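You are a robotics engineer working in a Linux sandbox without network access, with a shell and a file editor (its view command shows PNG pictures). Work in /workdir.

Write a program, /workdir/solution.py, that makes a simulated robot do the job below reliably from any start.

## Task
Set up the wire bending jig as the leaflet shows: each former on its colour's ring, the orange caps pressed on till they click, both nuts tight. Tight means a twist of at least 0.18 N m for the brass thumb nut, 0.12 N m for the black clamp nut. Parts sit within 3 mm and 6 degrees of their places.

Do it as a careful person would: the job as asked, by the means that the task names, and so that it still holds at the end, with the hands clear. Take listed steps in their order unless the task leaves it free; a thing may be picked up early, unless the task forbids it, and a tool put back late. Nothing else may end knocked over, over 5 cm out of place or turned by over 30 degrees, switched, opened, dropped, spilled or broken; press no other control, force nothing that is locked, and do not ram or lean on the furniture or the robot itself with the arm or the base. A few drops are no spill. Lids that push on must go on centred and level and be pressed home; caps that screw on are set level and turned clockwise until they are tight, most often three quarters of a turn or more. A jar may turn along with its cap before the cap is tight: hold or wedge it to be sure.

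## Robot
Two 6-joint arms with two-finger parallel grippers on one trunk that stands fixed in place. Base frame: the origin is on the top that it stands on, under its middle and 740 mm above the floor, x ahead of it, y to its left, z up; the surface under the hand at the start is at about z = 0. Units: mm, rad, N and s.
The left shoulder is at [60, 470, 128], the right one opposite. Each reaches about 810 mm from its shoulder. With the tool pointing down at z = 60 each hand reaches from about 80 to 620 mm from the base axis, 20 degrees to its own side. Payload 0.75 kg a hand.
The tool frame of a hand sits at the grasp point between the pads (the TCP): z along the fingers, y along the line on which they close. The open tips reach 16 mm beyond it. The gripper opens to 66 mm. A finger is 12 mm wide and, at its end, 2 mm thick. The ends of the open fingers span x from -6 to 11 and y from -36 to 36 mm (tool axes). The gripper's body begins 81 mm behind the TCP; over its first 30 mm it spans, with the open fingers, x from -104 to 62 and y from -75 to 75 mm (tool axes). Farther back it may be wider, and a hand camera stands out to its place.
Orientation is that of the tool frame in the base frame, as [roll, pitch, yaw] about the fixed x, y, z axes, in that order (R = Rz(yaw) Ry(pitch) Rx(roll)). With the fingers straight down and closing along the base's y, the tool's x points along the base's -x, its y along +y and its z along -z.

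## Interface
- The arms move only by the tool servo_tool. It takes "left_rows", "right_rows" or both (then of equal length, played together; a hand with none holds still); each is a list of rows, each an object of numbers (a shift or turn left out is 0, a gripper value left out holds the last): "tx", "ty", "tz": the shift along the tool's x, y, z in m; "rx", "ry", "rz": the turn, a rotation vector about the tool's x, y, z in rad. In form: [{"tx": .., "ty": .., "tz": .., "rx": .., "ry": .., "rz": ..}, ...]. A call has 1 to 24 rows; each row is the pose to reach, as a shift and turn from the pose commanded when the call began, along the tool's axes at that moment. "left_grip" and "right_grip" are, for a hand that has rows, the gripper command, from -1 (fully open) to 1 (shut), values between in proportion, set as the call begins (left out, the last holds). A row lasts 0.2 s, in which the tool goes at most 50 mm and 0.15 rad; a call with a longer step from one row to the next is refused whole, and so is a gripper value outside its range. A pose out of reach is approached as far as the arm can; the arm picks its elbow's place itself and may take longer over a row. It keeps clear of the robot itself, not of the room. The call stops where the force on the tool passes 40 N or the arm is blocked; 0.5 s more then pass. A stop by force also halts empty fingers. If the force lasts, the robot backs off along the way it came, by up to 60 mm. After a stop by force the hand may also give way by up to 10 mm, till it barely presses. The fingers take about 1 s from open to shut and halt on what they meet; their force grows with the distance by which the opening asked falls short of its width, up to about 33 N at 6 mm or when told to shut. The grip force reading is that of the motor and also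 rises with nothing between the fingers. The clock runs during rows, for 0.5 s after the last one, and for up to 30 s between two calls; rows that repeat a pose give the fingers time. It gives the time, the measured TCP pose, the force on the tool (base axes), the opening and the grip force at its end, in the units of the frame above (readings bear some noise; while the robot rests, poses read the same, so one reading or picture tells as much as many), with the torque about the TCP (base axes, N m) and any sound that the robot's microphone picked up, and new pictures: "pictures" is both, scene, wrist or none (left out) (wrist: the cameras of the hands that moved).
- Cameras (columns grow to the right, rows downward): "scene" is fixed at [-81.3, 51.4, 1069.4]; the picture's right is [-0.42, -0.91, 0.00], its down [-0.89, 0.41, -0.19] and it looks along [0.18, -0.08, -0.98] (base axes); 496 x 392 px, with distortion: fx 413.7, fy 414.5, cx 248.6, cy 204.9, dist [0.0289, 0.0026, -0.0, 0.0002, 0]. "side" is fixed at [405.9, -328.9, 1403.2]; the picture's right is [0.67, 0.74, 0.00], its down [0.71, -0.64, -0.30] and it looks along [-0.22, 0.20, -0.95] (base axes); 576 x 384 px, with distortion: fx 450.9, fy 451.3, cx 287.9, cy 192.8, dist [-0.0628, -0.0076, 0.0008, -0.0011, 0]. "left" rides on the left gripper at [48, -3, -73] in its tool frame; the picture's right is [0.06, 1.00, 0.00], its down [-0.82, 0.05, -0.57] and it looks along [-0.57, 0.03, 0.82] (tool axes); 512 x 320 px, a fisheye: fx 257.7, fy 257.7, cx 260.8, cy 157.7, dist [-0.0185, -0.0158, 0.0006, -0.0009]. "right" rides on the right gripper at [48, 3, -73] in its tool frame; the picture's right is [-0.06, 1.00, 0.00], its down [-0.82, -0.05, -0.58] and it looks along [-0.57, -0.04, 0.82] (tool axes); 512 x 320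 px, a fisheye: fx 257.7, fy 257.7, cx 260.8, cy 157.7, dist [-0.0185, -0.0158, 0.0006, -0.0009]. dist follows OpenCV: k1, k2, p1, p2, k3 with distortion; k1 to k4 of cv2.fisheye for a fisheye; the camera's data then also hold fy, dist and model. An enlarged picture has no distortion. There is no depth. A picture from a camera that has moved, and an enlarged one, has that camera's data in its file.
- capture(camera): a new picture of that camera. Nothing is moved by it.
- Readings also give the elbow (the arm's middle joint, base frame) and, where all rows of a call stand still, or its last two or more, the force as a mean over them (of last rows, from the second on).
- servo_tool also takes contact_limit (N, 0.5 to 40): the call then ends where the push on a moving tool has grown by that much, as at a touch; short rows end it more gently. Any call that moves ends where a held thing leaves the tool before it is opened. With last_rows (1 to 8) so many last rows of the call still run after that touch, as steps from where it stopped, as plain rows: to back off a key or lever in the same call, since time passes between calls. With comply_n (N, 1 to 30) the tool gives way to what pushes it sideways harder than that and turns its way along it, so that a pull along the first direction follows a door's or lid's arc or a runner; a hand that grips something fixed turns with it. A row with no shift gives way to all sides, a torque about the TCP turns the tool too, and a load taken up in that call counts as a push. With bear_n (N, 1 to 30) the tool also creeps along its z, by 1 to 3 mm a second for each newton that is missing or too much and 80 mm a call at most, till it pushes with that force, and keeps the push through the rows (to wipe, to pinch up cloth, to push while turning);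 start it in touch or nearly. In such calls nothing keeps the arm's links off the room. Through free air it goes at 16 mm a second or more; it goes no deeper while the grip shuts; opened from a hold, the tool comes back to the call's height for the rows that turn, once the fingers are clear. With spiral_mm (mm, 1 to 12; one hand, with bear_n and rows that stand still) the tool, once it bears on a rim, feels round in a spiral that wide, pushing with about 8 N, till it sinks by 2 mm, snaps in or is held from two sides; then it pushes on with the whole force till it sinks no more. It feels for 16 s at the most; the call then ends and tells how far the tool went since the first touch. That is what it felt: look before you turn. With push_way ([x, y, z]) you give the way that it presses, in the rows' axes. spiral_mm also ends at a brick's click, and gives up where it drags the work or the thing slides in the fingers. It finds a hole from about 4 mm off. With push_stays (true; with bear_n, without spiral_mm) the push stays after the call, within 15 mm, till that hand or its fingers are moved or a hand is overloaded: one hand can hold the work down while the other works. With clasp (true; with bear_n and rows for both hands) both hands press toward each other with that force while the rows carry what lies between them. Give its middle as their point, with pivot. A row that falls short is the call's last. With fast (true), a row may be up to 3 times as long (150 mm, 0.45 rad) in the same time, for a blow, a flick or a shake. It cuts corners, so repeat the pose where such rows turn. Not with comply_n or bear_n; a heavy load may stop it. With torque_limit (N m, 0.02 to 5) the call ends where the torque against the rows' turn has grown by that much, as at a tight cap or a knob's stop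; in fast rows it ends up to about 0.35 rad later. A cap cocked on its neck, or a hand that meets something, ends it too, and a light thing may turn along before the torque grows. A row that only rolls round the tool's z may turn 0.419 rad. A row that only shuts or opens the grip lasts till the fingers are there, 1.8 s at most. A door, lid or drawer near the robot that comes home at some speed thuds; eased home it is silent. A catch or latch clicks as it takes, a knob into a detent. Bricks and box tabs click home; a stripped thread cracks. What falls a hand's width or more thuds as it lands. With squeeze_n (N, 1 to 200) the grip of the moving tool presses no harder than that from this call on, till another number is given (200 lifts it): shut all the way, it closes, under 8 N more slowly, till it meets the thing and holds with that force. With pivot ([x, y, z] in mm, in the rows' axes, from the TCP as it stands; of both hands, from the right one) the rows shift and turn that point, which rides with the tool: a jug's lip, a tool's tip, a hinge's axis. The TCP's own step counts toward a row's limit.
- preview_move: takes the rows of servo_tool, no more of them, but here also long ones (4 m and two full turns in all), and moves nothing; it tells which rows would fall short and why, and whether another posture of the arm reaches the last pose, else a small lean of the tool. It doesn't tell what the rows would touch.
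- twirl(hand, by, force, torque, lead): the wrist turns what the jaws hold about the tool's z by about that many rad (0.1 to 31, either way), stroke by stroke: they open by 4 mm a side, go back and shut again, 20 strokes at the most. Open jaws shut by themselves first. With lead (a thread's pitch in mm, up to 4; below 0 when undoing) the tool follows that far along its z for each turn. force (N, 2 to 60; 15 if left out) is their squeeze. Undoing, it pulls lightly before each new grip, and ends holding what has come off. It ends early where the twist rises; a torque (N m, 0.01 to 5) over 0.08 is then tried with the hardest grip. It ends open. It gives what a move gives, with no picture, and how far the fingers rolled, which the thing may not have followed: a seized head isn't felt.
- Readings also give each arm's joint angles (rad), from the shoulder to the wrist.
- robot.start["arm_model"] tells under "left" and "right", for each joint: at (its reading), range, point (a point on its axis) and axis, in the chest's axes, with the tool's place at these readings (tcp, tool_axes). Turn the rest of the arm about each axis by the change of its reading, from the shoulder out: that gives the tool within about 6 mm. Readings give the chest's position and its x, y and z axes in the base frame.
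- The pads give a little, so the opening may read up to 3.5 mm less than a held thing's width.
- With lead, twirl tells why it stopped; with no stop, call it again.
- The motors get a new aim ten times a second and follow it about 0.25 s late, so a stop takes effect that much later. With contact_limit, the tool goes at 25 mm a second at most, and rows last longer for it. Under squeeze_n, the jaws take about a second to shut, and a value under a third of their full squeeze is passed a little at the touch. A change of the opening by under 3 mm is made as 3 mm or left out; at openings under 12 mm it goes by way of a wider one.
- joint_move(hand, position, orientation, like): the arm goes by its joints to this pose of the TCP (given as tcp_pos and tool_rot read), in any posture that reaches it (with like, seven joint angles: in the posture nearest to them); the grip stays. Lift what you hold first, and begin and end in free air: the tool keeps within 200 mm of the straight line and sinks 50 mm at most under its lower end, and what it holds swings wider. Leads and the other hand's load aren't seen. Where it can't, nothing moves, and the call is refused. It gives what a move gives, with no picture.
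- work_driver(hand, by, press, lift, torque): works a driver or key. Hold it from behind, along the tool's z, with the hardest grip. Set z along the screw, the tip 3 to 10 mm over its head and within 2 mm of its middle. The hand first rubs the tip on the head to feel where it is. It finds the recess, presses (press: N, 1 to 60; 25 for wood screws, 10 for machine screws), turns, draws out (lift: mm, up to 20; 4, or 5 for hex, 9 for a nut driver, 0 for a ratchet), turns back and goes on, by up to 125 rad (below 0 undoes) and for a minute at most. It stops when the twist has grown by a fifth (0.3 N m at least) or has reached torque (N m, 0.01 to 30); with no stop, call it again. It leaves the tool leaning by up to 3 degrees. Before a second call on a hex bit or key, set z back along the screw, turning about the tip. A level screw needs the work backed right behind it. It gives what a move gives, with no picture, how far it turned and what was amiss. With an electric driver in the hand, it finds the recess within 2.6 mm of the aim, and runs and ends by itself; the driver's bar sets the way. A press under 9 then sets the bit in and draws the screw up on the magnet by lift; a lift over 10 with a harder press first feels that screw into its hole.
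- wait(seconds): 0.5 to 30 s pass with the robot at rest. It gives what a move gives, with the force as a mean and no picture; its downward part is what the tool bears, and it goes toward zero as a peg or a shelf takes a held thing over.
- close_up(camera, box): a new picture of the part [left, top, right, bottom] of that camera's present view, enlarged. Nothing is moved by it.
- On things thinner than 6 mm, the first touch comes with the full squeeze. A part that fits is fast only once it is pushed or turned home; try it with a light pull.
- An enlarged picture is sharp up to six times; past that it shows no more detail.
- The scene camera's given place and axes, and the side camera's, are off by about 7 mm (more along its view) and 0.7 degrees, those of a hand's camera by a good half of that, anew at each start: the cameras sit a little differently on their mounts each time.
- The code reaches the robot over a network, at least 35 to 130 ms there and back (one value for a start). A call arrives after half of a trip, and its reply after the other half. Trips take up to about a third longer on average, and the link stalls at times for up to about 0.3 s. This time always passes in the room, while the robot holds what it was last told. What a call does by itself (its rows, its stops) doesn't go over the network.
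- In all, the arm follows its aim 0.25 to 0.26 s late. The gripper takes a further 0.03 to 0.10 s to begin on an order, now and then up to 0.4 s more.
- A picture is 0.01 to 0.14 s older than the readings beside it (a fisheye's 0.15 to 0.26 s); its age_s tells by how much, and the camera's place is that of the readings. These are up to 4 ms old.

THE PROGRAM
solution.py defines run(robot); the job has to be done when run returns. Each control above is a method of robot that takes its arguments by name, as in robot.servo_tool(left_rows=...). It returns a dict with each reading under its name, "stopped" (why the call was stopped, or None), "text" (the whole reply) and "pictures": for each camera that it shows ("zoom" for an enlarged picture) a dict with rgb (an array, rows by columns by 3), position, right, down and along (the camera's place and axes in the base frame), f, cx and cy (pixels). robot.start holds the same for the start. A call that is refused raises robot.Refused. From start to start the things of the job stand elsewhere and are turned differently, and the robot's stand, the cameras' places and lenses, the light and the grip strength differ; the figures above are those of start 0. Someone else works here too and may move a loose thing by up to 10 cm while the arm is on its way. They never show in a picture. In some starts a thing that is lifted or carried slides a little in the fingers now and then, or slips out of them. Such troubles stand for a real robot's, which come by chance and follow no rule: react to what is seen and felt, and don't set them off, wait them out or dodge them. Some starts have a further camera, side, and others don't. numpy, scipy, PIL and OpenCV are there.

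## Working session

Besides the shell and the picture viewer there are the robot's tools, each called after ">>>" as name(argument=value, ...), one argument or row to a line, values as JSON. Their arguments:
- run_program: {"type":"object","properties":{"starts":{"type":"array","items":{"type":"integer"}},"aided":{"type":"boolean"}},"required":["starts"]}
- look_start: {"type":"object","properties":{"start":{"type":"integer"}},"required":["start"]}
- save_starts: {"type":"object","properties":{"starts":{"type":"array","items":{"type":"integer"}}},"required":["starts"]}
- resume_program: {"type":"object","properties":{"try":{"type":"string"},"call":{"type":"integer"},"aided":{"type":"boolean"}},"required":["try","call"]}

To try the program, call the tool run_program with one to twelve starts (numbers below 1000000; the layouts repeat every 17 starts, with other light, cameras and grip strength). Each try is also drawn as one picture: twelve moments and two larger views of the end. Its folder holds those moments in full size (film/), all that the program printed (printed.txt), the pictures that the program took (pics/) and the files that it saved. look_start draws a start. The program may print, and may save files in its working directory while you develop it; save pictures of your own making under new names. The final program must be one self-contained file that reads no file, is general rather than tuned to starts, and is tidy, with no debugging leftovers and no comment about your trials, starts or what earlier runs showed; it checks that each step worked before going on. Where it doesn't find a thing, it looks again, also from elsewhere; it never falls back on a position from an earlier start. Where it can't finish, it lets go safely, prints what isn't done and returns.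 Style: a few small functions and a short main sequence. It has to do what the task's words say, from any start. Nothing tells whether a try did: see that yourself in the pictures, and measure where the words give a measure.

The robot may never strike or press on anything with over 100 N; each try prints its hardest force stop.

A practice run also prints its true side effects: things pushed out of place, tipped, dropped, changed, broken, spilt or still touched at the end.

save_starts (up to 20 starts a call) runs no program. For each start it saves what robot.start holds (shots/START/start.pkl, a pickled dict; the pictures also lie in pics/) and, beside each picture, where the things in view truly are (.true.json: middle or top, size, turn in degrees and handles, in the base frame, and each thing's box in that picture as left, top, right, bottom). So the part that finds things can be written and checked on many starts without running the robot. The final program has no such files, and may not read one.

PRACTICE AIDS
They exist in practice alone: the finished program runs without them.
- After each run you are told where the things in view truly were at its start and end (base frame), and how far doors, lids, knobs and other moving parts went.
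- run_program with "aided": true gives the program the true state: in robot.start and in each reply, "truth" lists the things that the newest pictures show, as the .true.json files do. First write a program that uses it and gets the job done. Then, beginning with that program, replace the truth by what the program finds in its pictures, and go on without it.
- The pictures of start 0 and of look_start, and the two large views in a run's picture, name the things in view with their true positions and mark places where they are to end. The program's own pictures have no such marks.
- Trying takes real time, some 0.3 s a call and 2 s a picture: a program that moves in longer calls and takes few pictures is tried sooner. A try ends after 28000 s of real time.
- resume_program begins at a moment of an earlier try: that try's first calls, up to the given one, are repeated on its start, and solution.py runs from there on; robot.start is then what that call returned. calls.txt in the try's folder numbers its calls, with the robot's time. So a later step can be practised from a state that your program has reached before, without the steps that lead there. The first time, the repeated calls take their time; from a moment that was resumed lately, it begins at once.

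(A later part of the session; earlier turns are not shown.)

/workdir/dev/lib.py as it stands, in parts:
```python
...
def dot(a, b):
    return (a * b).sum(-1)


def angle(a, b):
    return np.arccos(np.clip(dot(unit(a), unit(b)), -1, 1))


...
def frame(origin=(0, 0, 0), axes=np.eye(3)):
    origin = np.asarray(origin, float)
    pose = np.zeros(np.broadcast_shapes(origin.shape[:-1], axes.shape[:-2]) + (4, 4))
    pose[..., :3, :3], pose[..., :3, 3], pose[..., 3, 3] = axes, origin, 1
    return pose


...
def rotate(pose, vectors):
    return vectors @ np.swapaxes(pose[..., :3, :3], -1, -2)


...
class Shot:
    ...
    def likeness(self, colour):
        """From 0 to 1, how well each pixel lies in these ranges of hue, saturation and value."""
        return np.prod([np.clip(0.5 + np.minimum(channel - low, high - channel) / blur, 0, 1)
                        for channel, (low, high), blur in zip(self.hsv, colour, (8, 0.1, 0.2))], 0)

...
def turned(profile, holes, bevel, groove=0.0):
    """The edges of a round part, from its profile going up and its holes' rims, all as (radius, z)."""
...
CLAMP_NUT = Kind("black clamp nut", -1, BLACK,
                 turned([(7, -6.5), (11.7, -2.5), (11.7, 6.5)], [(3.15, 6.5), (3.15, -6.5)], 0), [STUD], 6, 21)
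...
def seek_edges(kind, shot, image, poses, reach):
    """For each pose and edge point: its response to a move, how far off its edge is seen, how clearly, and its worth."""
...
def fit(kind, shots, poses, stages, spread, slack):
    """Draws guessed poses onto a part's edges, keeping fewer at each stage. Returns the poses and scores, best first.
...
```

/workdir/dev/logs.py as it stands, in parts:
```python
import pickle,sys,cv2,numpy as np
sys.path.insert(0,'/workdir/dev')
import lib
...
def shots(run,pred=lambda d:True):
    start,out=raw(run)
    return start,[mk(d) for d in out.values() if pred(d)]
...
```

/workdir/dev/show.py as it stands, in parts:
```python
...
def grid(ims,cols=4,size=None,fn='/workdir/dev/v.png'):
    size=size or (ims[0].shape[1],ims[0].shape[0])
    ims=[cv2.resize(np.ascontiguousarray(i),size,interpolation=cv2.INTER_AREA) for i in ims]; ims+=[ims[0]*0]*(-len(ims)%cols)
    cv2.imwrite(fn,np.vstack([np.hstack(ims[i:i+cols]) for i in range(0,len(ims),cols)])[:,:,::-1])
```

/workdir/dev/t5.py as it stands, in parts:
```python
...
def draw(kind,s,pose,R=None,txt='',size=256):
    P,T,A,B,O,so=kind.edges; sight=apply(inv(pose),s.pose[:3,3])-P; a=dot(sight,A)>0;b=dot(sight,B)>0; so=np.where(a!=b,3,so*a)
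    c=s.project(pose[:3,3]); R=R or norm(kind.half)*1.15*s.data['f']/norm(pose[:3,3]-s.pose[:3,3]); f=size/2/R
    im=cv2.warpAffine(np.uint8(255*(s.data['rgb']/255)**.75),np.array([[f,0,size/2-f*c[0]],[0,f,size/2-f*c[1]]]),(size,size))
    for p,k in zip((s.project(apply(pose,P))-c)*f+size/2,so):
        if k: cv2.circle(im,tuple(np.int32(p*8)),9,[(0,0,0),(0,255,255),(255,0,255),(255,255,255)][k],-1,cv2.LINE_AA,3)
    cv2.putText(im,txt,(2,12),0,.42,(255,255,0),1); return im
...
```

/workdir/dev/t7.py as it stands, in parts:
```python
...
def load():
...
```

```bash
cd /workdir && cut -c1-330 runs/009_start0/dev.txt | head -150
```

```text
[3 6s #1] plate 2.8 [-8.14 19.7  -6.88  4.47  2.76 -0.77]
[7 10s #3] mount [-4.1   3.79  0.96 -0.   -0.    0.  ]
[9 12s #4] plate 0.68 [ 1.15  7.31  0.97  0.31 -0.1  -0.39]
[11 15s #5] plate 1.5 [-0.71  0.46 -0.76 -0.21 -0.39  0.06]
[13 18s #6] plate 0.85 [-0.55  0.71  0.37  0.06 -0.   -0.25]
[15 21s #7] plate 0.83 [ 0.49  0.21  0.63 -0.07  0.17 -0.17]
[17 24s #8] plate 1.13 [ 0.38  1.09 -0.13  0.23 -0.25  0.07]
[19 27s #9] plate 2.21 [ 0.08  0.13  0.3   0.12  0.05 -0.01]
[21 30s #10] plate 4.26 [-0.68 -0.27 -0.01 -0.1  -0.02 -0.09]
[23 32s #11] plate 4.83 [-0.97 -0.27  0.37 -0.38 -0.12 -0.11]
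[26 39s #12] plate 3.17 [-3.31 11.17  1.91  4.09 -1.06 -3.02]
[28 42s #13] plate 4.73 [ 3.14  7.56  2.96  3.43 -1.08 -0.61]
[30 44s #14] plate 5.74 [-6.3  26.15  3.26  3.03 -0.75  0.85]
[32 46s #15] plate 2.9 [ 6.36 10.72  5.64  3.02 -1.69 -0.2 ]
[36 51s #17] mount [ 2.5   2.28 -0.35  0.    0.    0.  ]
[38 53s #18] plate 0.57 [ 1.92 -2.43  0.64  0.23 -0.19 -0.2 ]
[40 55s #19] plate 1.23 [ 0.1   0.66  0.51  0.27 -0.22  0.07]
[42 58s #20] plate 0.64 [ 0.03 -1.05 -0.82  0.06  0.04 -0.08]
[44 61s #21] plate inf [-0. -0. -0.  0. -0. -0.]
[46 64s #22] plate 0.9 [ 1.08  0.34 -0.07 -0.47  0.22 -0.09]
[48 68s #23] plate 1.38 [-0.22  0.65  0.22 -0.11  0.12  0.01]
[50 70s #24] plate 3.43 [ 0.08 -0.47  0.85 -0.27 -0.14 -0.12]
[52 72s #25] plate 3.91 [-0.24  0.59  1.25 -0.02 -0.2  -0.03]
[52 72s #25] ===== black clamp nut
[70 94s #34] survey [('slotte', -21, -276, 0.44), ('yellow', 151, -353, 0.43), ('red fo', 118, -220, 0.41), ('black ', 8, -368, 0.37), ('purple', 90, -332, 0.36), ('blue f', -13, -422, 0.36), ('green ', 112, -282, 0.2)] hints [('blue f', -1, -153, 0.19), ('black ', 66, -172, 0.16)]
[74 103s #36] locate slotted wire guide [   9.21 -364.21   17.84] 0.16
[74 103s #36] part black clamp nut [   7.24 -367.94   18.72] 5 0.4 TRUE
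[76 106s #37] pregrasp 0.38 [0.12 0.02 0.  ] strain 0.36 lean 4.62
[78 110s #37] at grasp [ 0.37 -0.5  -0.02  0.23  0.03  0.27]
[79 112s #37] gripped 23.8 23.4 [ 0.37 -0.51 -0.12  0.23  0.03  0.27]
[81 114s #38] hold 0.37 [ 2.83  0.19 -3.67] [ 0.06  7.67 -0.  ]
[83 118s #39] hold 0.32 [ 0.28  0.08 -0.58] [ 0.   -0.09 -0.  ]
[87 124s #39] hover [ 0.58 -0.43  7.81 -0.1  -0.11  0.04]
[88 126s #39] lower [0.7  0.44 5.64] [-4.2, -4.0, 11.2] 23.8
[89 127s #39] lower [1.17 1.16 4.04] [-6.0, -6.6, 19.7] 23.8
[94 135s #39] lower [0.7  0.31 4.25] [-3.0, -2.3, 8.8] 23.8
[95 137s #39] lower [2.3  1.58 2.54] [-2.0, -2.7, 17.8] 23.5
[100 145s #39] lower [1.27 1.87 2.66] [1.1, 0.8, 8.4] 23.5
[101 146s #39] lower [1.46 2.08 2.55] [-3.8, -4.1, 14.4] 23.5
[106 154s #39] lower [-1.08  1.1   2.47] [-3.0, -2.6, 11.9] 23.5
[111 162s #39] lower [-1.78 -1.51  2.4 ] [-4.6, -5.3, 9.5] 23.5
[112 164s #39] lower [-0.68  0.14  0.86] [-6.4, -5.2, 17.5] 23.5
[115 168s #40] part black clamp nut [  45.  -250.    16.5] 0 0.4 TRUE
[119 173s #42] locate slotted wire guide [  43.8  -250.83   21.73] 0.14
[119 173s #42] part black clamp nut [  41.49 -247.35   19.08] 4 0.42 TRUE
[121 176s #43] pregrasp 0.37 [-0.24 -0.09  0.  ] strain 0.23 lean 3.81
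[122 178s #43] at grasp [ 0.25 -0.18  0.42 -0.15  0.17 -0.1 ]
[123 180s #43] gripped 23.8 23.4 [ 0.52  0.04  0.38 -0.16  0.28 -0.21]
[125 182s #44] hold 0.35 [ 1.87  0.16 -3.38] [ 0.05  5.74 -0.  ]
[127 186s #45] hold 0.35 [ 0.07  0.05 -0.1 ] [ 0.01  0.37 -0.  ]
[128 187s #45] hover [ 0.31 -0.14  8.17 -0.03 -0.15 -0.23]
[129 189s #45] lower [0.47 0.71 5.13] [-3.5, -3.6, 7.2] 23.8
[130 191s #45] lower [1.2  1.65 4.79] [-4.6, -4.2, 16.7] 23.8
[135 199s #45] lower [2.5  1.25 4.51] [-0.7, -1.0, 16.5] 23.8
[140 207s #45] lower [1.06 1.93 4.42] [-1.6, -2.6, 17.0] 23.8
[145 215s #45] lower [-1.23  1.49  4.71] [-1.5, -1.9, 10.9] 23.8
[146 217s #45] lower [0.1  2.17 2.81] [-4.3, -4.5, 18.0] 23.8
[151 225s #45] lower [-1.34 -0.33  2.75] [-3.1, -2.7, 11.4] 23.8
[152 227s #45] lower [0.76 1.28 2.61] [-1.1, -2.3, 17.7] 23.8
[157 235s #45] lower [ 0.7  -0.17  2.64] [-2.0, -2.0, 17.8] 23.8
[162 243s #45] lower [3.55 0.76 2.63] [-1.8, -2.4, 10.2] 23.8
[167 251s #45] lower [1.59 1.93 2.71] [-5.3, -3.1, 7.1] 23.8
[168 252s #45] lower [2.12 2.46 2.53] [-4.0, -4.8, 17.0] 23.8
[173 260s #45] lower [0.5  3.83 2.49] [-0.2, -2.5, 9.8] 23.8
[178 268s #45] lower [-1.93  1.7   2.63] [-5.0, -4.0, 10.2] 23.8
[183 276s #45] lower [-2.99 -0.03  2.76] [-0.5, -2.2, 6.8] 23.8
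[184 278s #45] lower [-2.23  0.39  2.44] [-3.9, -3.9, 12.4] 23.8
[189 286s #45] lower [-2.16 -1.73  2.45] [-2.3, -2.7, 12.3] 23.8
[190 287s #45] lower [-1.37 -0.57  2.16] [-7.2, -8.2, 18.3] 23.8
[195 295s #45] lower [ 0.21 -1.71  2.16] [-3.6, -4.7, 12.8] 23.8
[200 303s #45] lower [ 2.15 -2.08  2.  ] [-3.0, -2.8, 11.9] 23.8
[200 303s #45] SETBACK the part would not go down
[202 307s #45] ===== slotted wire guide
[206 313s #47] locate black clamp nut [ -18.25 -272.43   20.4 ] 0.2
[206 313s #47] part slotted wire guide [ -18.91 -274.65   26.34] 0 0.51 TRUE [ -19. -274.   26.] 0
[208 316s #48] pregrasp 0.45 [ 0.43  0.52 -0.  ] strain 0.18 lean 0.39
[209 318s #48] at grasp [ 0.58  0.48  0.38  0.07  0.09 -0.24]
[210 320s #48] gripped 12.9 14.0 [ 0.81  0.98  0.19 -0.15  0.14 -0.18]
[212 321s #49] hold 0.3 [-0.75  0.02  0.98] [-0.01  0.1   0.05]
[214 326s #50] hold 0.18 [ 0.   -0.05 -0.05] [-0.02 -0.01 -0.01]
[215 326s #51] plate 0.58 [-0.46  0.24  0.21 -0.31  0.54 -0.11]
[219 332s #51] hover [ 0.22 -2.23  9.43 -0.52  0.14 -0.01]
[220 334s #51] lower [0.4  0.53 4.27] [0.1, -1.2, -1.9] 12.9
[221 336s #51] lower [0.   0.29 1.39] [0.0, -3.1, -0.9] 12.9
[224 339s #52] part slotted wire guide [-40.  98.  31.] 0 0.51 TRUE [-40.  98.  32.] 0
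[224 339s #52] ===== steel roller
[244 369s #61] survey [('yellow', 151, -353, 0.43), ('red fo', 118, -220, 0.41), ('purple', 90, -332, 0.36), ('blue f', -13, -422, 0.36), ('green ', 112, -282, 0.2), ('steel ', 1, 424, 0.51), ('gold w', 141, 386, 0.47), ('brown ', 66, 403, 0.41), ('steel ', 32, 251, 0.41), ('orange', 86, 213, 0.39), ('brass ', 145, 255, 0.38), (
[247 377s #62]   >> servo_tool None ["left hand out of reach, approached as far as the arm can: row 17 (row 17: the arm would meet the robot's body; short by 8.0 mm and 0.0 rad)"]
[248 377s #63] part steel roller [  2.21 422.62   9.69] 26 0.52 TRUE [  4. 422.  12.] 26
[251 385s #64] pregrasp 0.44 [-1.69 -0.03 -0.  ] strain 1.88 lean 25.66
[253 388s #64] at grasp [ 0.32  0.37  0.63 -0.07  0.19 -0.22]
[254 390s #64] gripped 24.9 25.8 [ 0.27  0.18  0.59  0.01  0.12 -0.12]
[256 392s #65] hold 0.25 [-1.97  0.09  1.68] [ 0.07 -2.2   0.  ]
[259 401s #66] hold 0.27 [ 0.14  0.1  -0.22] [0.05 0.7  0.  ]
[260 401s #67] plate 0.36 [ 0.33 -0.07 -0.14  0.12 -0.37  0.06]
[264 408s #67] hover [ 1.15  0.75 26.31  0.11  0.03  0.07]
[265 410s #67] lower [-0.07  0.07 23.52] [-1.7, 4.3, -0.5] 24.9
[266 411s #67] lower [ 0.03 -0.27 18.34] [-1.6, 3.2, -0.2] 24.9
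[267 413s #67] lower [-0.23  0.17 12.32] [-1.4, 4.4, -1.2] 24.9
[268 415s #67] lower [ 0.59 -1.66 11.84] [1.8, -5.7, 7.5] 24.9
[273 423s #67] lower [ 1.06 -1.2  11.75] [-0.6, -1.5, 6.3] 24.9
[274 424s #67] lower [ 0.03 -0.35  3.27] [-1.2, 0.5, 0.9] 24.4
[275 426s #67] lower [ 0.56 -0.51  1.94] [-0.2, 0.7, 5.6] 24.1
[280 434s #67] lower [ 0.39 -0.01  2.08] [-0.1, -0.2, -0.6] 24.1
[285 442s #67] lower [0.37 0.41 2.76] [0.7, -2.1, -1.7] 24.1
[286 444s #67] lower [0.2  0.32 2.27] [3.1, -8.2, 0.3] 24.1
[291 452s #67] lower [0.39 0.3  2.68] [3.3, -4.3, 0.8] 24.1
[296 460s #67] lower [ 0.61 -0.57  1.46] [-1.2, 4.4, 1.7] 24.1
[299 463s #68] part steel roller [24.  8. 22.] 0 0.52 TRUE [24.  8. 23.] 0
[299 463s #68] ===== steel roller
[303 471s #70] locate steel roller [ 36.8  252.61  19.28] 0.07
[307 478s #72] part steel roller [-66.44 397.26   3.58] 2 0.47 TRUE [-63. 398.   7.] 0
[308 484s #72]   >> servo_tool None ["left hand out of reach, approached as far as the arm can: row 24 (row 24: the arm would meet the robot's body; short by 14.0 mm and 0.0 rad)"]
[310 485s #73] pregrasp 0.46 [2.48 2.11 0.01] strain 3.07 lean 11.88
[311 486s #73]   >> servo_tool None ["left hand out of reach, approached as far as the arm can: row 2 (row 2: the arm would meet the robot's body; short by 8.0 mm and 0.0 rad)"]
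[312 487s #73]   >> servo_tool None ["left hand out of reach, approached as far as the arm can: row 1 (row 1: the arm would meet the robot's body; short by 9.0 mm and 0.017 rad)"]
[313 488s #73]   >> servo_tool None ["left hand out of reach, approached as far as the arm can: row 1 (row 1: the arm would meet the robot's body; short by 9.0 mm and 0.017 rad)"]
[314 489s #73]   >> servo_tool None ["left hand out of reach, approached as far as the arm can: row 1 (row 1: the arm would meet the robot's body; short by 9.0 mm and 0.017 rad)"]
[315 489s #73]   >> servo_tool None ["left hand out of reach, approached as far as the arm can: row 1 (row 1: the arm would meet the robot's body; short by 9.0 mm and 0.017 rad)"]
[315 489s #73] at grasp [  0.93  -4.47 -35.7   -0.01  -0.21   0.46]
[316 491s #73] gripped 0.0 25.8 [  3.77  -3.58 -32.86   0.06   0.35   0.42]
[316 491s #73] SETBACK the fingers missed the steel roller
[318 495s #73] ===== steel roller
[323 504s #75] part steel roller [-66.56 397.03   3.83] 2 0.47 TRUE [-63. 398.   7.] 0
[324 510s #75]   >> servo_tool None ["left hand out of reach, approached as far as the arm can: row 24 (row 24: the arm would meet the robot's body; short by 19.0 mm and 0.017 rad)"]
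[326 511s #76] pregrasp 0.46 [2.75 2.49 0.01] strain 2.59 lean 11.82
[327 512s #76]   >> servo_tool None ["left hand out of reach, approached as far as the arm can: row 2 (row 2: the arm would meet the robot's body; short by 3.0 mm and 0.0 rad)"]
[328 513s #76]   >> servo_tool None ["left hand out of reach, approached as far as the arm can: row 1 (row 1: the arm would meet the robot's body; short by 9.0 mm and 0.017 rad)"]
[329 514s #76]   >> servo_tool None ["left hand out of reach, approached as far as the arm can: row 1 (row 1: the arm would meet the robot's body; short by 9.0 mm and 0.017 rad)"]
[330 515s #76]   >> servo_tool None ["left hand out of reach, approached as far as the arm can: row 1 (row 1: the arm would meet the robot's body; short by 9.0 mm and 0.017 rad)"]
[331 516s #76]   >> servo_tool None ["left hand out of reach, approached as far as the arm can: row 1 (row 1: the arm would meet the robot's body; short by 9.0 mm and 0.017 rad)"]
[331 516s #76] at grasp [  0.71  -3.93 -34.84   0.05  -0.51  -0.09]
[332 517s #76] gripped 0.0 25.8 [  3.56  -3.4  -33.34   0.15   0.11  -0.15]
[332 517s #76] SETBACK the fingers missed the steel roller
[334 521s #76] ===== orange axle cap
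[338 527s #78] part orange axle cap [ 85.56 213.27  17.29] 0 0.45 TRUE [ 86. 212.  18.] 0
[340 533s #79] pregrasp 0.47 [-0.92  0.03  0.  ] strain 0.43 lean 0.48
[341 535s #79] at grasp [ 0.31 -0.43  0.72 -0.11  0.13 -0.1 ]
[342 537s #79] gripped 16.5 17.71 [-0.02 -1.15  0.72  0.06  0.08 -0.16]
[344 539s #80] hold 0.26 [-0.34 -0.04 -0.29] [ 0.03 -0.02  0.  ]
[347 546s #81] hold 0.28 [ 0.07  0.03 -0.02] [ 0.01  0.01 -0.  ]
[348 546s #82] plate 0.34 [-0.11  0.06  0.03 -0.03  0.14 -0.06]
[351 551s #82] hover [ 0.59  0.15 11.45  0.09 -0.05 -0.  ]
[352 553s #82] cap 6 [0.62 0.47 5.73] [1.2, -2.2, 0.0]
[353 554s #82] cap 3 [0.29 0.42 3.45] [-0.9, 3.1, -0.2]
[354 556s #82] cap 0 [ 0.38 -0.5   1.63] [1.3, -3.2, 3.3]
[355 558s #82]   >> servo_tool None ['heard: snap']
[355 558s #82] cap -4 [0.15 0.23 0.69] [-0.3, 2.9, 7.9]
[356 559s #82] cap -8 [0.16 0.13 0.59] [-6.6, 14.7, 10.4]
[357 561s #82] cap -12 [ 0.54 -0.2  -1.42] [-5.6, 15.3, 18.9]
```

View /workdir/runs/009_start0/film.png

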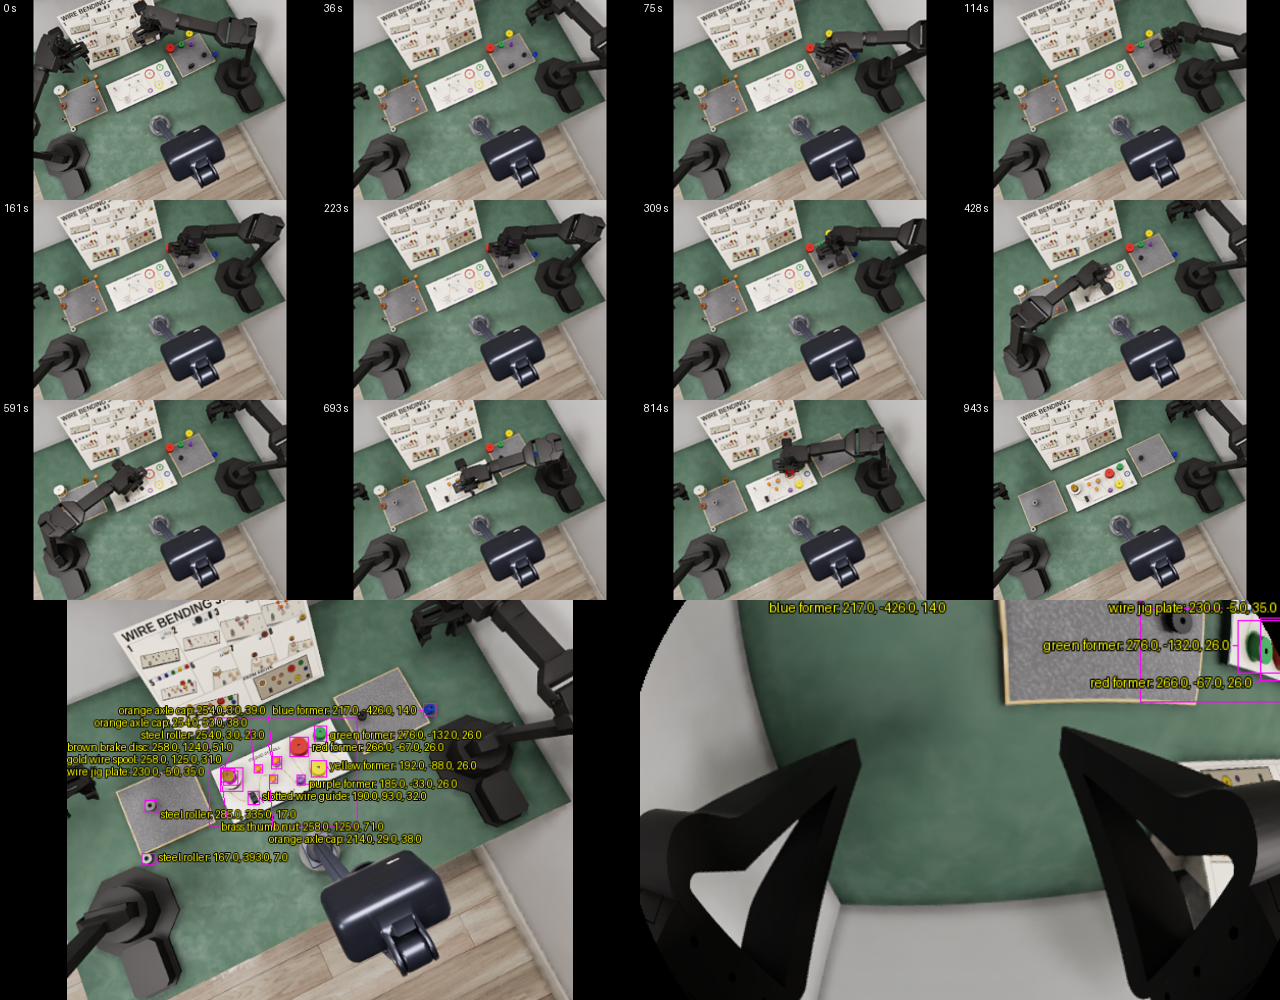

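```bash
cd /workdir && cut -c1-200 runs/009_start0/dev.txt | tail -n +151 | grep -v "would meet"; cat runs/009_start3/dev.txt | head -5
```

```text
[358 563s #82]   >> servo_tool stopped in row 6 (left hand): the force on the tool passed its limit at 40 N (the readings are from after the stop); the commanded pose is now the measured one ['heard: 
[358 563s #82] SETBACK the left arm was stopped: stopped in row 6 (left hand): the force on the tool passed its limit at 40 N (the readings are from after the stop); the commanded pose is now the meas
[360 567s #82] ===== orange axle cap
[364 574s #84] part orange axle cap [-20.28 250.39  17.68] 1 0.47 TRUE [-20. 250.  18.] 0
[366 578s #85] pregrasp 0.47 [ 0.11 -0.45  0.  ] strain 0.41 lean 0.96
[368 581s #85] at grasp [ 0.39 -0.45  0.42 -0.07  0.03  0.17]
[369 583s #85] gripped 16.5 17.71 [ 0.66 -0.15  0.34 -0.09  0.09  0.28]
[371 585s #86] hold 0.25 [-0.31 -0.02  0.22] [-0.01 -1.52 -0.  ]
[374 591s #87] hold 0.2 [-0.16  0.02  0.16] [-0.   -0.39 -0.  ]
[375 591s #88] plate 0.41 [ 0.18 -0.39  0.08  0.06 -0.08 -0.02]
[379 598s #88] hover [-0.03 -0.85 11.41 -0.14  0.02 -0.04]
[380 599s #88] cap 6 [0.19 0.13 7.05] [0.0, 0.7, -0.4]
[381 601s #88] cap 3 [ 0.05 -0.05  4.95] [0.2, 0.5, 1.3]
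[382 602s #88] cap 0 [-0.01  0.74  1.08] [-2.2, 7.5, 1.0]
[383 604s #88]   >> servo_tool None ['heard: snap']
[383 604s #88] cap -4 [-0.09  1.04 -0.11] [-3.1, 11.2, 3.3]
[384 606s #88] cap -8 [-0.32  1.08 -0.21] [-5.5, 15.2, 11.9]
[385 608s #88] cap -12 [-0.37  1.11 -2.72] [-4.3, 12.6, 22.6]
[386 610s #88] cap -16 [ -0.51   0.74 -14.2 ] [-7.9, 20.7, 21.9]
[387 612s #88]   >> servo_tool stopped in row 5 (left hand): the force on the tool passed its limit at 40 N (the readings are from after the stop); the commanded pose is now the measured one ['stopped
[387 612s #88] SETBACK the left arm was stopped: stopped in row 5 (left hand): the force on the tool passed its limit at 40 N (the readings are from after the stop); the commanded pose is now the meas
[389 615s #88] ===== orange axle cap
[393 623s #90] part orange axle cap [145.48 197.19   7.26] 1 0.48 TRUE [146. 196.   8.] 0
[395 626s #91] pregrasp 0.48 [0.05 0.04 0.01] strain 0.45 lean 0.93
[396 628s #91] at grasp [ 0.43  0.18 -0.88  0.07  0.14 -0.13]
[397 629s #91] gripped 16.5 17.71 [ 0.29  0.19 -0.88  0.07  0.14 -0.13]
[399 631s #92] hold 0.28 [-0.25  0.    1.11] [-0.01  0.23 -0.  ]
[401 635s #93] hold 0.24 [-0.38  0.01  0.67] [-0.    0.21  0.  ]
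[402 635s #94] plate 0.35 [ 0.12  0.1  -0.19  0.01 -0.06 -0.02]
[404 638s #94] hover [-0.33 -0.49 11.79 -0.11 -0.03  0.06]
[405 640s #94] cap 6 [ 0.19 -1.2   6.9 ] [1.1, -3.3, 1.0]
[406 641s #94] cap 3 [-0.35  0.62  3.66] [-3.5, 6.8, -0.8]
[407 643s #94] cap 0 [-0.18 -0.25  1.37] [-0.3, -0.6, 2.3]
[408 645s #94]   >> servo_tool None ['heard: snap']
[408 645s #94] cap -4 [-0.24  0.07  0.08] [-0.7, 1.6, 7.3]
[409 646s #94] cap -8 [-0.29  0.11 -0.02] [-5.9, 12.7, 11.0]
[410 648s #94] cap -12 [ 0.08  0.11 -2.57] [-8.6, 16.6, 20.6]
[411 650s #94] cap -16 [  1.18   0.31 -15.21] [-4.7, 11.5, 20.6]
[412 652s #94] cap -20 [  1.24   0.33 -15.29] [-5.8, 11.2, 28.5]
[413 653s #94]   >> servo_tool stopped in row 4 (left hand): the force on the tool passed its limit at 44 N (the readings are from after the stop); the commanded pose is now the measured one ['stopped
[413 653s #94] SETBACK the left arm was stopped: stopped in row 4 (left hand): the force on the tool passed its limit at 44 N (the readings are from after the stop); the commanded pose is now the meas
[415 657s #94] ===== purple former
[420 668s #96] part purple former [  90.73 -329.23   20.75] 0 0.53 TRUE [  92. -331.   20.] 0
[422 672s #97] pregrasp 0.53 [0.49 0.02 0.01] strain 0.35 lean 0.45
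[423 674s #97] at grasp [ 0.43 -0.03  0.03 -0.01  0.04 -0.19]
[424 676s #97] gripped 17.4 18.91 [ 0.14 -0.47 -0.18  0.11  0.05 -0.18]
[426 678s #98] hold 0.33 [-0.58 -0.07  1.86] [-0.03  0.34  0.  ]
[428 683s #99] hold 0.3 [ 0.19  0.01 -0.36] [-0.01 -1.17 -0.  ]
[429 683s #100] plate 0.37 [ 0.35  0.57 -0.26 -0.04 -0.05  0.04]
[433 690s #100] hover [-0.24  0.32 19.47 -0.    0.   -0.12]
[434 691s #100] lower [-0.2  -0.31 13.1 ] [-2.8, -5.1, -0.1] 17.4
[435 693s #100] lower [-0.16 -0.44  6.72] [-3.0, -7.2, -1.5] 17.4
[436 695s #100] lower [0.28 0.33 0.23] [-1.1, -0.4, 2.2] 17.4
[439 698s #101] part purple former [-46. -28.  25.] 0 0.53 TRUE [-45. -28.  26.] 0
[439 698s #101] ===== blue former
[443 706s #103] part blue former [ -12.97 -420.17   14.27] 28 0.51 TRUE [ -13. -421.   15.] 29
[445 711s #104] pregrasp 0.53 [-0.91  1.26  0.  ] strain 1.73 lean 28.45
[450 716s #104] at grasp [  3.28   2.77 -20.49  -0.36   1.03   0.18]
[451 718s #104] gripped 0.0 24.88 [  3.2    2.58 -19.5   -0.26   1.19   0.23]
[451 718s #104] SETBACK the fingers missed the blue former
[453 721s #104] ===== green former
[457 729s #106] part green former [ 111.55 -279.69   19.94] 1 0.44 TRUE [ 112. -281.   20.] 0
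[459 732s #107] pregrasp 0.39 [ 0.46  0.16 -0.  ] strain 0.46 lean 1.1
[461 736s #107] at grasp [-0.21 -0.39 -0.05  0.13 -0.04  0.06]
[462 738s #107] gripped 29.4 30.85 [-0.25 -0.19 -0.15  0.13 -0.05  0.18]
[464 740s #108] hold 0.25 [ 0.05 -0.07  0.99] [-0.02  0.87  0.  ]
[466 743s #109] hold 0.17 [-0.26 -0.04  0.29] [ 0.    1.09 -0.  ]
[467 743s #110] plate 0.55 [ 0.   -0.03  0.06 -0.02 -0.11 -0.02]
[471 749s #110] hover [-0.73 -0.65 19.5  -0.19  0.16  0.05]
[472 751s #110] lower [ 0.18  0.05 13.21] [0.0, -0.1, -0.2] 29.4
[473 753s #110] lower [0.1  0.88 7.01] [1.7, 2.9, 0.3] 29.4
[474 754s #110] lower [ 0.15 -0.47  0.37] [-1.4, -0.2, -1.4] 29.4
[477 758s #111] part green former [  46. -126.   25.] 0 0.44 TRUE [  46. -127.   26.] 0
[477 758s #111] ===== yellow former
[481 765s #113] part yellow former [ 152.08 -349.57    9.7 ] 0 0.57 TRUE [ 153. -352.   10.] 0
[483 768s #114] pregrasp 0.57 [1.07 0.27 0.01] strain 0.51 lean 0.28
[484 770s #114] at grasp [ 0.18 -0.4   0.51  0.11  0.15 -0.07]
[485 772s #114] gripped 36.7 37.82 [ 0.12 -0.39  0.33 -0.06  0.21  0.04]
[487 774s #115] hold 0.36 [ 0.78 -0.01 -0.44] [-0.15  0.24 -0.  ]
[489 778s #116] hold 0.23 [-0.46 -0.08  1.13] [-0.02 -0.43 -0.  ]
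[490 778s #117] plate 0.3 [ 0.25  0.58 -0.03  0.05  0.18 -0.02]
[493 783s #117] hover [-0.45  0.22 19.22 -0.1   0.1  -0.18]
[494 784s #117] lower [-0.25  0.05 12.54] [0.7, 2.0, -0.8] 36.7
[495 786s #117] lower [-0.32 -0.13  7.07] [-0.8, -2.8, -0.2] 36.7
[496 788s #117] lower [-0.02  0.11  0.7 ] [-0.8, -0.9, -1.4] 36.7
[499 791s #118] part yellow former [-38. -82.  25.] 0 0.57 TRUE [-38. -83.  26.] 0
[499 791s #118] ===== red former
[503 798s #120] part red former [ 118.35 -218.1    19.91] 0 0.52 TRUE [ 119. -219.   20.] 0
[505 801s #121] pregrasp 0.48 [ 0.    0.38 -0.  ] strain 0.4 lean 0.4
[506 803s #121] at grasp [ 0.06  0.2  -0.81 -0.2   0.09 -0.07]
[507 805s #121] gripped 44.2 45.78 [ 0.19  0.37 -0.91 -0.25  0.21 -0.06]
[509 807s #122] hold 0.29 [-0.46 -0.06  1.38] [ 0.    0.62 -0.  ]
[511 810s #123] hold 0.27 [-0.19 -0.07  0.16] [ 0.01 -0.59  0.  ]
[512 810s #124] plate 0.57 [-0.37 -0.37  0.01 -0.03 -0.04  0.09]
[516 817s #124] hover [ 0.47 -0.68 20.67 -0.11 -0.16  0.24]
[517 819s #124] lower [-0.85  0.8  13.52] [1.1, 1.2, -0.1] 44.2
[518 820s #124] lower [ 0.49 -0.17  5.78] [-2.0, -1.6, -1.2] 44.2
[519 822s #124] lower [ 0.48  0.36 -0.11] [-0.8, -0.7, 2.5] 44.2
[522 826s #125] part red former [ 36. -62.  25.] 0 0.52 TRUE [ 36. -62.  26.] 0
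[522 826s #125] ===== gold wire spool
[527 836s #127] part gold wire spool [139.09 385.6   21.66] 18 0.58 TRUE [140. 384.  22.] 18
[529 839s #128] pregrasp 0.6 [ 0.82  0.42 -0.01] strain 0.36 lean 17.85
[530 842s #128] at grasp [-0.38 -0.79 -0.14  0.02  0.16  0.07]
[531 843s #128] gripped 51.8 54.0 [-0.46 -0.73 -0.17  0.02  0.16  0.07]
[533 845s #129] hold 0.41 [ 0.53 -0.07  0.91] [-0.06  0.04  0.  ]
[535 849s #130] hold 0.31 [-0.26  0.02  0.35] [ 0.03 -0.56  0.  ]
[536 849s #131] plate 2.25 [-0.3   0.06 -0.63 -0.08  0.01  0.05]
[540 855s #131] hover [ 0.24 -0.85 56.9  -0.18 -0.17  0.03]
[541 857s #131] lower [ 0.4   0.39 50.64] [1.7, -1.5, -0.7] 51.8
[542 859s #131] lower [ 0.04  0.39 44.55] [-1.4, 2.5, -3.0] 51.5
[543 860s #131] lower [ 0.14  0.02 37.38] [2.6, -5.3, -0.3] 51.5
[544 862s #131] lower [ 0.4   0.26 31.28] [-2.1, 4.0, -2.1] 51.5
[545 864s #131] lower [ 0.13  0.25 23.98] [2.3, -5.8, -0.7] 51.5
[546 866s #131] lower [ 0.    0.34 16.82] [-1.5, 1.0, -2.7] 51.5
[547 868s #131] lower [ 0.15  0.39 10.15] [-0.5, 2.6, -1.0] 51.5
[548 869s #131] lower [0.49 0.54 3.32] [-0.6, 1.7, -0.7] 51.5
[549 871s #131] lower [0.   0.09 0.64] [-0.9, 2.0, 2.1] 51.5
[552 875s #132] part gold wire spool [ 28. 130.  30.] 0 0.58 TRUE [ 28. 130.  31.] 0
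[552 875s #132] ===== brown brake disc
[556 883s #134] part brown brake disc [ 65.2  403.23  14.22] 0 0.54 TRUE [ 66. 402.  15.] 0
[558 888s #135] pregrasp 0.49 [-0.52  0.09 -0.01] strain 0.72 lean 0.13
[559 890s #135] at grasp [ 0.69 -0.11  0.51 -0.18  0.03 -0.12]
[560 891s #135] gripped 31.4 34.0 [ 1.03  0.29  0.41 -0.29  0.14 -0.12]
[562 893s #136] hold 0.35 [-1.35  0.03  0.35] [0.04 0.24 0.  ]
[564 897s #137] hold 0.33 [-0.12  0.03  0.51] [ 0.02 -1.17 -0.  ]
[565 897s #138] plate 1.38 [ 0.37 -0.16 -0.53 -0.11 -0.32  0.15]
[569 903s #138] hover [-0.09 -0.1  26.99  0.1   0.02  0.07]
[570 905s #138] lower [ 0.23  0.34 21.9 ] [-2.5, 3.7, -0.4] 31.4
[571 907s #138] lower [ 0.19 -0.49 15.84] [1.2, -2.4, 0.7] 31.4
[572 909s #138] lower [0.43 0.39 9.55] [-0.2, 0.5, -0.6] 31.4
[573 910s #138] lower [-0.    0.66  3.63] [-2.9, 4.3, -0.4] 31.4
[574 912s #138] lower [ 0.27 -0.31 -0.4 ] [-0.2, 0.2, 3.8] 31.4
[577 916s #139] part brown brake disc [ 28. 130.  50.] 0 0.54 TRUE [ 28. 129.  51.] 0
[577 916s #139] ===== brass thumb nut
[581 923s #141] part brass thumb nut [145.52 255.46   7.22] 1 0.44 TRUE [146. 254.   8.] 0
[583 926s #142] pregrasp 0.4 [-0.02 -0.14 -0.  ] strain 0.41 lean 0.75
[585 930s #142] at grasp [-0.07 -0.05 -0.18 -0.04  0.07 -0.11]
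[586 931s #142] gripped 28.8 29.2 [ 0.74 -0.16 -0.3  -0.05  0.31 -0.2 ]
[588 933s #143] hold 0.22 [-0.28  0.02 -0.13] [ 0.02 -0.87  0.  ]
[590 936s #144] hold 0.1 [0.06 0.   0.16] [ 0.01  2.65 -0.  ]
[590 936s #144] SETBACK the brass thumb nut was not seen in the fingers
[3 5s #1] plate 5.5 [-3.97 10.73 -3.15  2.78  0.96  1.1 ]
[5 8s #2] plate inf [ 0.  0.  0.  0.  0. -0.]
[7 10s #3] plate 3.53 [-6.73 10.15 -1.81  2.42  1.73  1.01]
[9 12s #4] plate 3.51 [  6.07  14.11 -12.16   2.65   0.64   4.53]
[9 12s #4] Traceback (most recent call last):
```

```bash
cd /workdir
cat dev/t5.py dev/t8.py; cat > dev/vw.py <<'E'
import sys; sys.path.insert(0,'/workdir/dev')
from logs import *; from show import grid
run=sys.argv[1]; ks=[int(a) for a in sys.argv[2].split(',')]
st,sh=shots(run,lambda d:d['k'] in ks)
ims=[]
for s in sh:
    im=np.uint8(np.clip(s.rgb,0,1)**float(sys.argv[3] if len(sys.argv)>3 else 1)*255).copy()
    if im.shape[0]!=512: im=np.pad(im,((96,96),(0,0),(0,0)))
    cv2.putText(im,str(s.k),(5,25),0,.8,(255,255,0),2); ims.append(im)
n=len(ims); c=min(n,3 if n<=6 else 4); grid(ims,c,(1400//c if c>2 else 512,)*2)
E
python3 dev/vw.py 009_start0 35,36,37,38,39,40 0.55
```

```text
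from logs import *; from lib import *; from show import grid
import time,sys
cv2.setNumThreads(1)
np.set_printoptions(precision=1,suppress=True,linewidth=200)
K={k.name:k for k in KINDS}
def draw(kind,s,pose,R=None,txt='',size=256):
    P,T,A,B,O,so=kind.edges; sight=apply(inv(pose),s.pose[:3,3])-P; a=dot(sight,A)>0;b=dot(sight,B)>0; so=np.where(a!=b,3,so*a)
    c=s.project(pose[:3,3]); R=R or norm(kind.half)*1.15*s.data['f']/norm(pose[:3,3]-s.pose[:3,3]); f=size/2/R
    im=cv2.warpAffine(np.uint8(255*(s.data['rgb']/255)**.75),np.array([[f,0,size/2-f*c[0]],[0,f,size/2-f*c[1]]]),(size,size))
    for p,k in zip((s.project(apply(pose,P))-c)*f+size/2,so):
        if k: cv2.circle(im,tuple(np.int32(p*8)),9,[(0,0,0),(0,255,255),(255,0,255),(255,255,255)][k],-1,cv2.LINE_AA,3)
    cv2.putText(im,txt,(2,12),0,.42,(255,255,0),1); return im
if __name__=='__main__':
  ims=[]; out=[]
  for n in (1,2,5,7,8,9,11,12,13,15,16,21):
    st,sh=sset(n,lambda d:d['tag'] not in('cal','survey')); C=centre(st)
    for a,b in zip(sh[::2],sh[1::2]):
        t=min(b.truth,key=lambda t:norm(t['centre']-C-a.place)); k=K[a.tag]
        moved=norm(t['centre']-C-a.place)>3
        t0=time.time(); P,S=locate(k,[a,b],a.place+np.random.normal(0,2.5,3)); dt=time.time()-t0
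        if k in (ROLLER,SPOOL,DISC) and P[0][2,2]<0: P[0]=P[0]@turn(np.pi*X)
        alt=max([0]+[s for p,s in zip(P,S) if angle(p[:3,2],P[0][:3,2])>1]); tilt=np.degrees(angle(P[0][:3,2],Z)); e=P[0][:3,3]-a.place; tt=t.get('tilt',0)
        out.append((n,a.k,a.tag,P[0],S[0],tilt,tt,moved,e,dt))
        if moved or abs(tilt-tt)>5 or norm(e)>6 or (alt>.95*S[0] and k not in(ROLLER,SPOOL,DISC)):
            print(n,a.k,a.tag,'MOVED'*int(moved),e,round(tilt),tt,round(S[0],2),round(alt,2))
            if not moved and abs(tilt-tt)>5: ims+=[draw(k,s,P[0],txt=f'{n} {s.k}',size=192) for s in (a,b)]
  for k in K:
    o=[x for x in out if x[2]==k and not x[7]]
    if o: print(f'{k:20}',np.percentile([x[4] for x in o],[0,50,100])*100,'tilt err',np.percentile([abs(x[5]-x[6]) for x in o],[50,90]),np.mean([x[8] for x in o],0),np.std([x[8] for x in o],0),round(np.mean([x[9] for x in o]),2))
  pickle.dump(out,open('fits.pkl','wb'))
  if ims: grid(ims[:40],8)
from logs import *; from lib import *; from show import grid; from t5 import draw,K
np.set_printoptions(precision=2,suppress=True,linewidth=200)
cyl=lambda r,h,o,b,g=0:turned([(r,-h),(r,h)],[(o,h),(o,-h)],b,g)
M={FORMERS[0].name:(lambda r,h,o,c,b:turned([(r,-h),(r,h)],[(o,h),(c,-h)],b),[9.5,10,3.2,4.9,.3]),ROLLER.name:(cyl,[13,7,5.3,.3,2.5]),
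 CAP.name:(lambda r,h,z,t,o,b:turned([(r,-h),(r,z),(t,h)],[(o,-h)],b),[9,7.5,3.7,4.5,4.2,.3]),
 SPOOL.name:(cyl,[27,15,4.35,0,13]),
 THUMB_NUT.name:(lambda r,h,z,c,o:turned([(c,-h),(r,z),(r,h)],[(o,h),(o,-h)],0),[14.6,8,-3,8.5,4.2]),
 GUIDE.name:(lambda x,y,z,b:slotted(np.array([x,y,z]),b),[13,7,16,.3])}
fits=pickle.load(open('fits.pkl','rb'))
for name,(f,p0) in M.items():
    if len(sys.argv)>1 and sys.argv[1] not in name: continue
    k=K[name]; p=np.array(p0,float); pairs=[]
    for n in SET:
        st,sh=sset(n,lambda d:d['tag']==name)
        for a,b in list(zip(sh[::2],sh[1::2]))[:2]:
            x=[x for x in fits if x[0]==n and x[1]==a.k][0]
            if not x[7]: pairs.append([a,b,frame(a.place,x[3][:3,:3]) if x[6] or k is GUIDE else frame(a.place),x[6]])
    for it in range(3):
        k.edges=f(*p); H=np.eye(len(p))*1; g=H@(p0-p); SC=[]
        dP=np.array([(f(*(p+1e-4*e))[0]-k.edges[0])/1e-4 for e in np.eye(len(p))])
        for pr in pairs:
            a,b,P,tt=pr; rs=.3 if tt or k is GUIDE else .005
            P,S=fit(k,[a,b],P[None],((4,1),(2.5,1),(1.5,1),(1.2,1),(1,1)),[10,10,10,rs,rs,.3],.7); pr[2]=P[0]; SC.append(S[0]); rows=[]
            for i,s in enumerate((a,b)):
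                Q,_=fit(k,[s],P,((1.5,1),(1,1)),[1e-3]*6,.3); d=(Q-P)[0,:3,3]
                F=seek_edges(k,s,np.dstack([s.smooth,s.likeness(k.colour)*s.clear]),Q,.9)[0]
                w=F[:,7]*F[:,8]/.15/(1+(F[:,6]/.4)**2)
                rows.append(w[:,None]*np.c_[dot(rotate(Q[0],dP),F[:,:3]).T,F[:,:6],F[:,:3]*(i-.5),F[:,6]+F[:,:3]@d])
            A=np.vstack(rows); N=A.T@A; m=len(p); N[m:-1,m:-1]+=np.diag(np.array([2,2,1.5,rs,rs,.3,1,1,1.])**-2)
            Sx=N[:m]-N[:m,m:-1]@np.linalg.solve(N[m:-1,m:-1],N[m:-1]); H+=Sx[:,:m]; g+=Sx[:,-1]
        p+=np.linalg.solve(H,g)
    print(f'{name:20}',p,np.sqrt(np.diag(inv(H))),np.percentile(SC,[0,50,100]),np.mean([pr[2][:3,3]-pr[0].place for pr in pairs],0))
    if k is ROLLER: grid([draw(k,s,pr[2]) for pr in pairs[:6]+pairs[-2:] for s in pr[:2]],6)
```

View /workdir/dev/v.png

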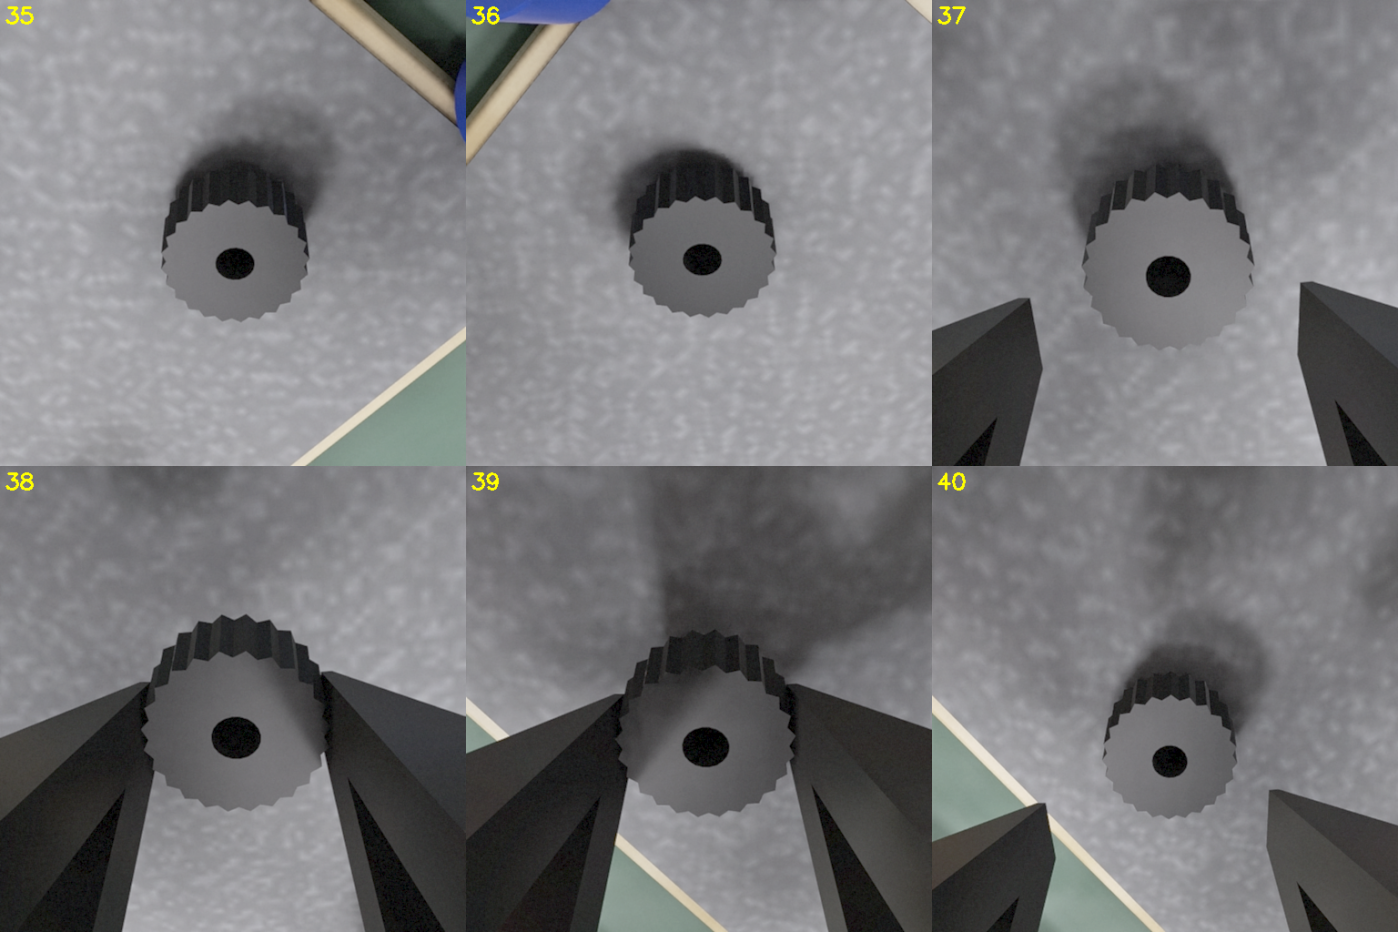

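```bash
cd /workdir/dev && sed -i 's/so=np.where(a!=b,3,so\*a)/so=np.where(a!=b,4,so*a)/; s/\[(0,0,0),(0,255,255),(255,0,255),(255,255,255)\]/[(0,0,0),(0,255,255),(0,255,0),(255,0,255),(255,255,255)]/' t5.py && cat > t12.py <<'E'
from logs import *; from lib import *; from show import grid; from t5 import draw,K
np.set_printoptions(precision=2,suppress=True,linewidth=200)
def refine(k,f,p0,sets,sig):
    p0=np.array(p0,float); p=p0.copy()
    for it in range(5):
        k.edges=f(*p); H=np.diag(np.array(sig,float)**-2); g=H@(p0-p); SC=[]
        dP=np.array([(f(*(p+1e-4*e))[0]-k.edges[0])/1e-4 for e in np.eye(len(p))])
        for pr in sets:
            ss,P,rs=pr
            P,S=fit(k,ss,P[None],((4,1),(2.5,1),(1.5,1),(1.2,1),(1,1)),[10,10,10,rs,rs,.3],.3); pr[1]=P[0]; SC.append(S[0]); rows=[]
            for i,s in enumerate(ss):
                Q,_=fit(k,[s],P,((1.5,1),(1,1)),[1e-3]*6,.3); d=(Q-P)[0,:3,3]
                F=seek_edges(k,s,np.dstack([s.smooth,s.likeness(k.colour)*s.clear]),Q,2.5 if it<2 else 1)[0]
                w=F[:,7]*F[:,8]/.15/(1+(F[:,6]/(2 if it<2 else .5))**2)
                rows.append(w[:,None]*np.c_[dot(rotate(Q[0],dP),F[:,:3]).T,F[:,:6],F[:,:3]*(i-.5),F[:,6]+F[:,:3]@d])
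            A=np.vstack(rows); N=A.T@A; m=len(p); N[m:-1,m:-1]+=np.diag(np.array([20,20,15,rs,rs,.3,.5,.5,.5])**-2)
            Sx=N[:m]-N[:m,m:-1]@np.linalg.solve(N[m:-1,m:-1],N[m:-1]); H+=Sx[:,:m]; g+=Sx[:,-1]
        p+=np.linalg.solve(H,g)
    print(p,np.sqrt(np.diag(inv(H))),np.array(SC))
    for pr in sets: print(pr[1][:3,3],np.degrees(angle(pr[1][:3,2],Z)))
    grid([draw(k,s,pr[1],size=340) for pr in sets for s in pr[0]],4)
if __name__=='__main__':
    st,sh=shots('009_start0',lambda d:35<=d['k']<=45); s={x.k:x for x in sh}
    f=lambda r,w,o:turned([(7,-10),(r,10-w),(r,10)],[(o,10),(o,-10)],0)
    sets=[[[s[35],s[36]],frame([7.2,-368,18]),.002],[[s[41],s[42]],frame([41.5,-247,18]),.002]]
    refine(CLAMP_NUT,f,[12,11,3.15],sets,[3,3,1])
E
OPENBLAS_NUM_THREADS=1 python3 t12.py; grep -l "black clamp" ../shots/*/pics/*.true.json | head -20 | while read f; do python3 -c "
import json,sys
d=json.load(open('$f')); d=d if isinstance(d,list) else d.get('things',d)
print('$f',[t for t in d if 'black' in t['name']])"; done | cut -c1-260
```

```text
[12.16 12.19  3.22] [0.05 0.32 0.03] [0.41 0.43]
[   7.24 -368.31   14.79] 0.0033386659879933683
[  41.51 -247.62   15.2 ] 0.007936671877466332
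```

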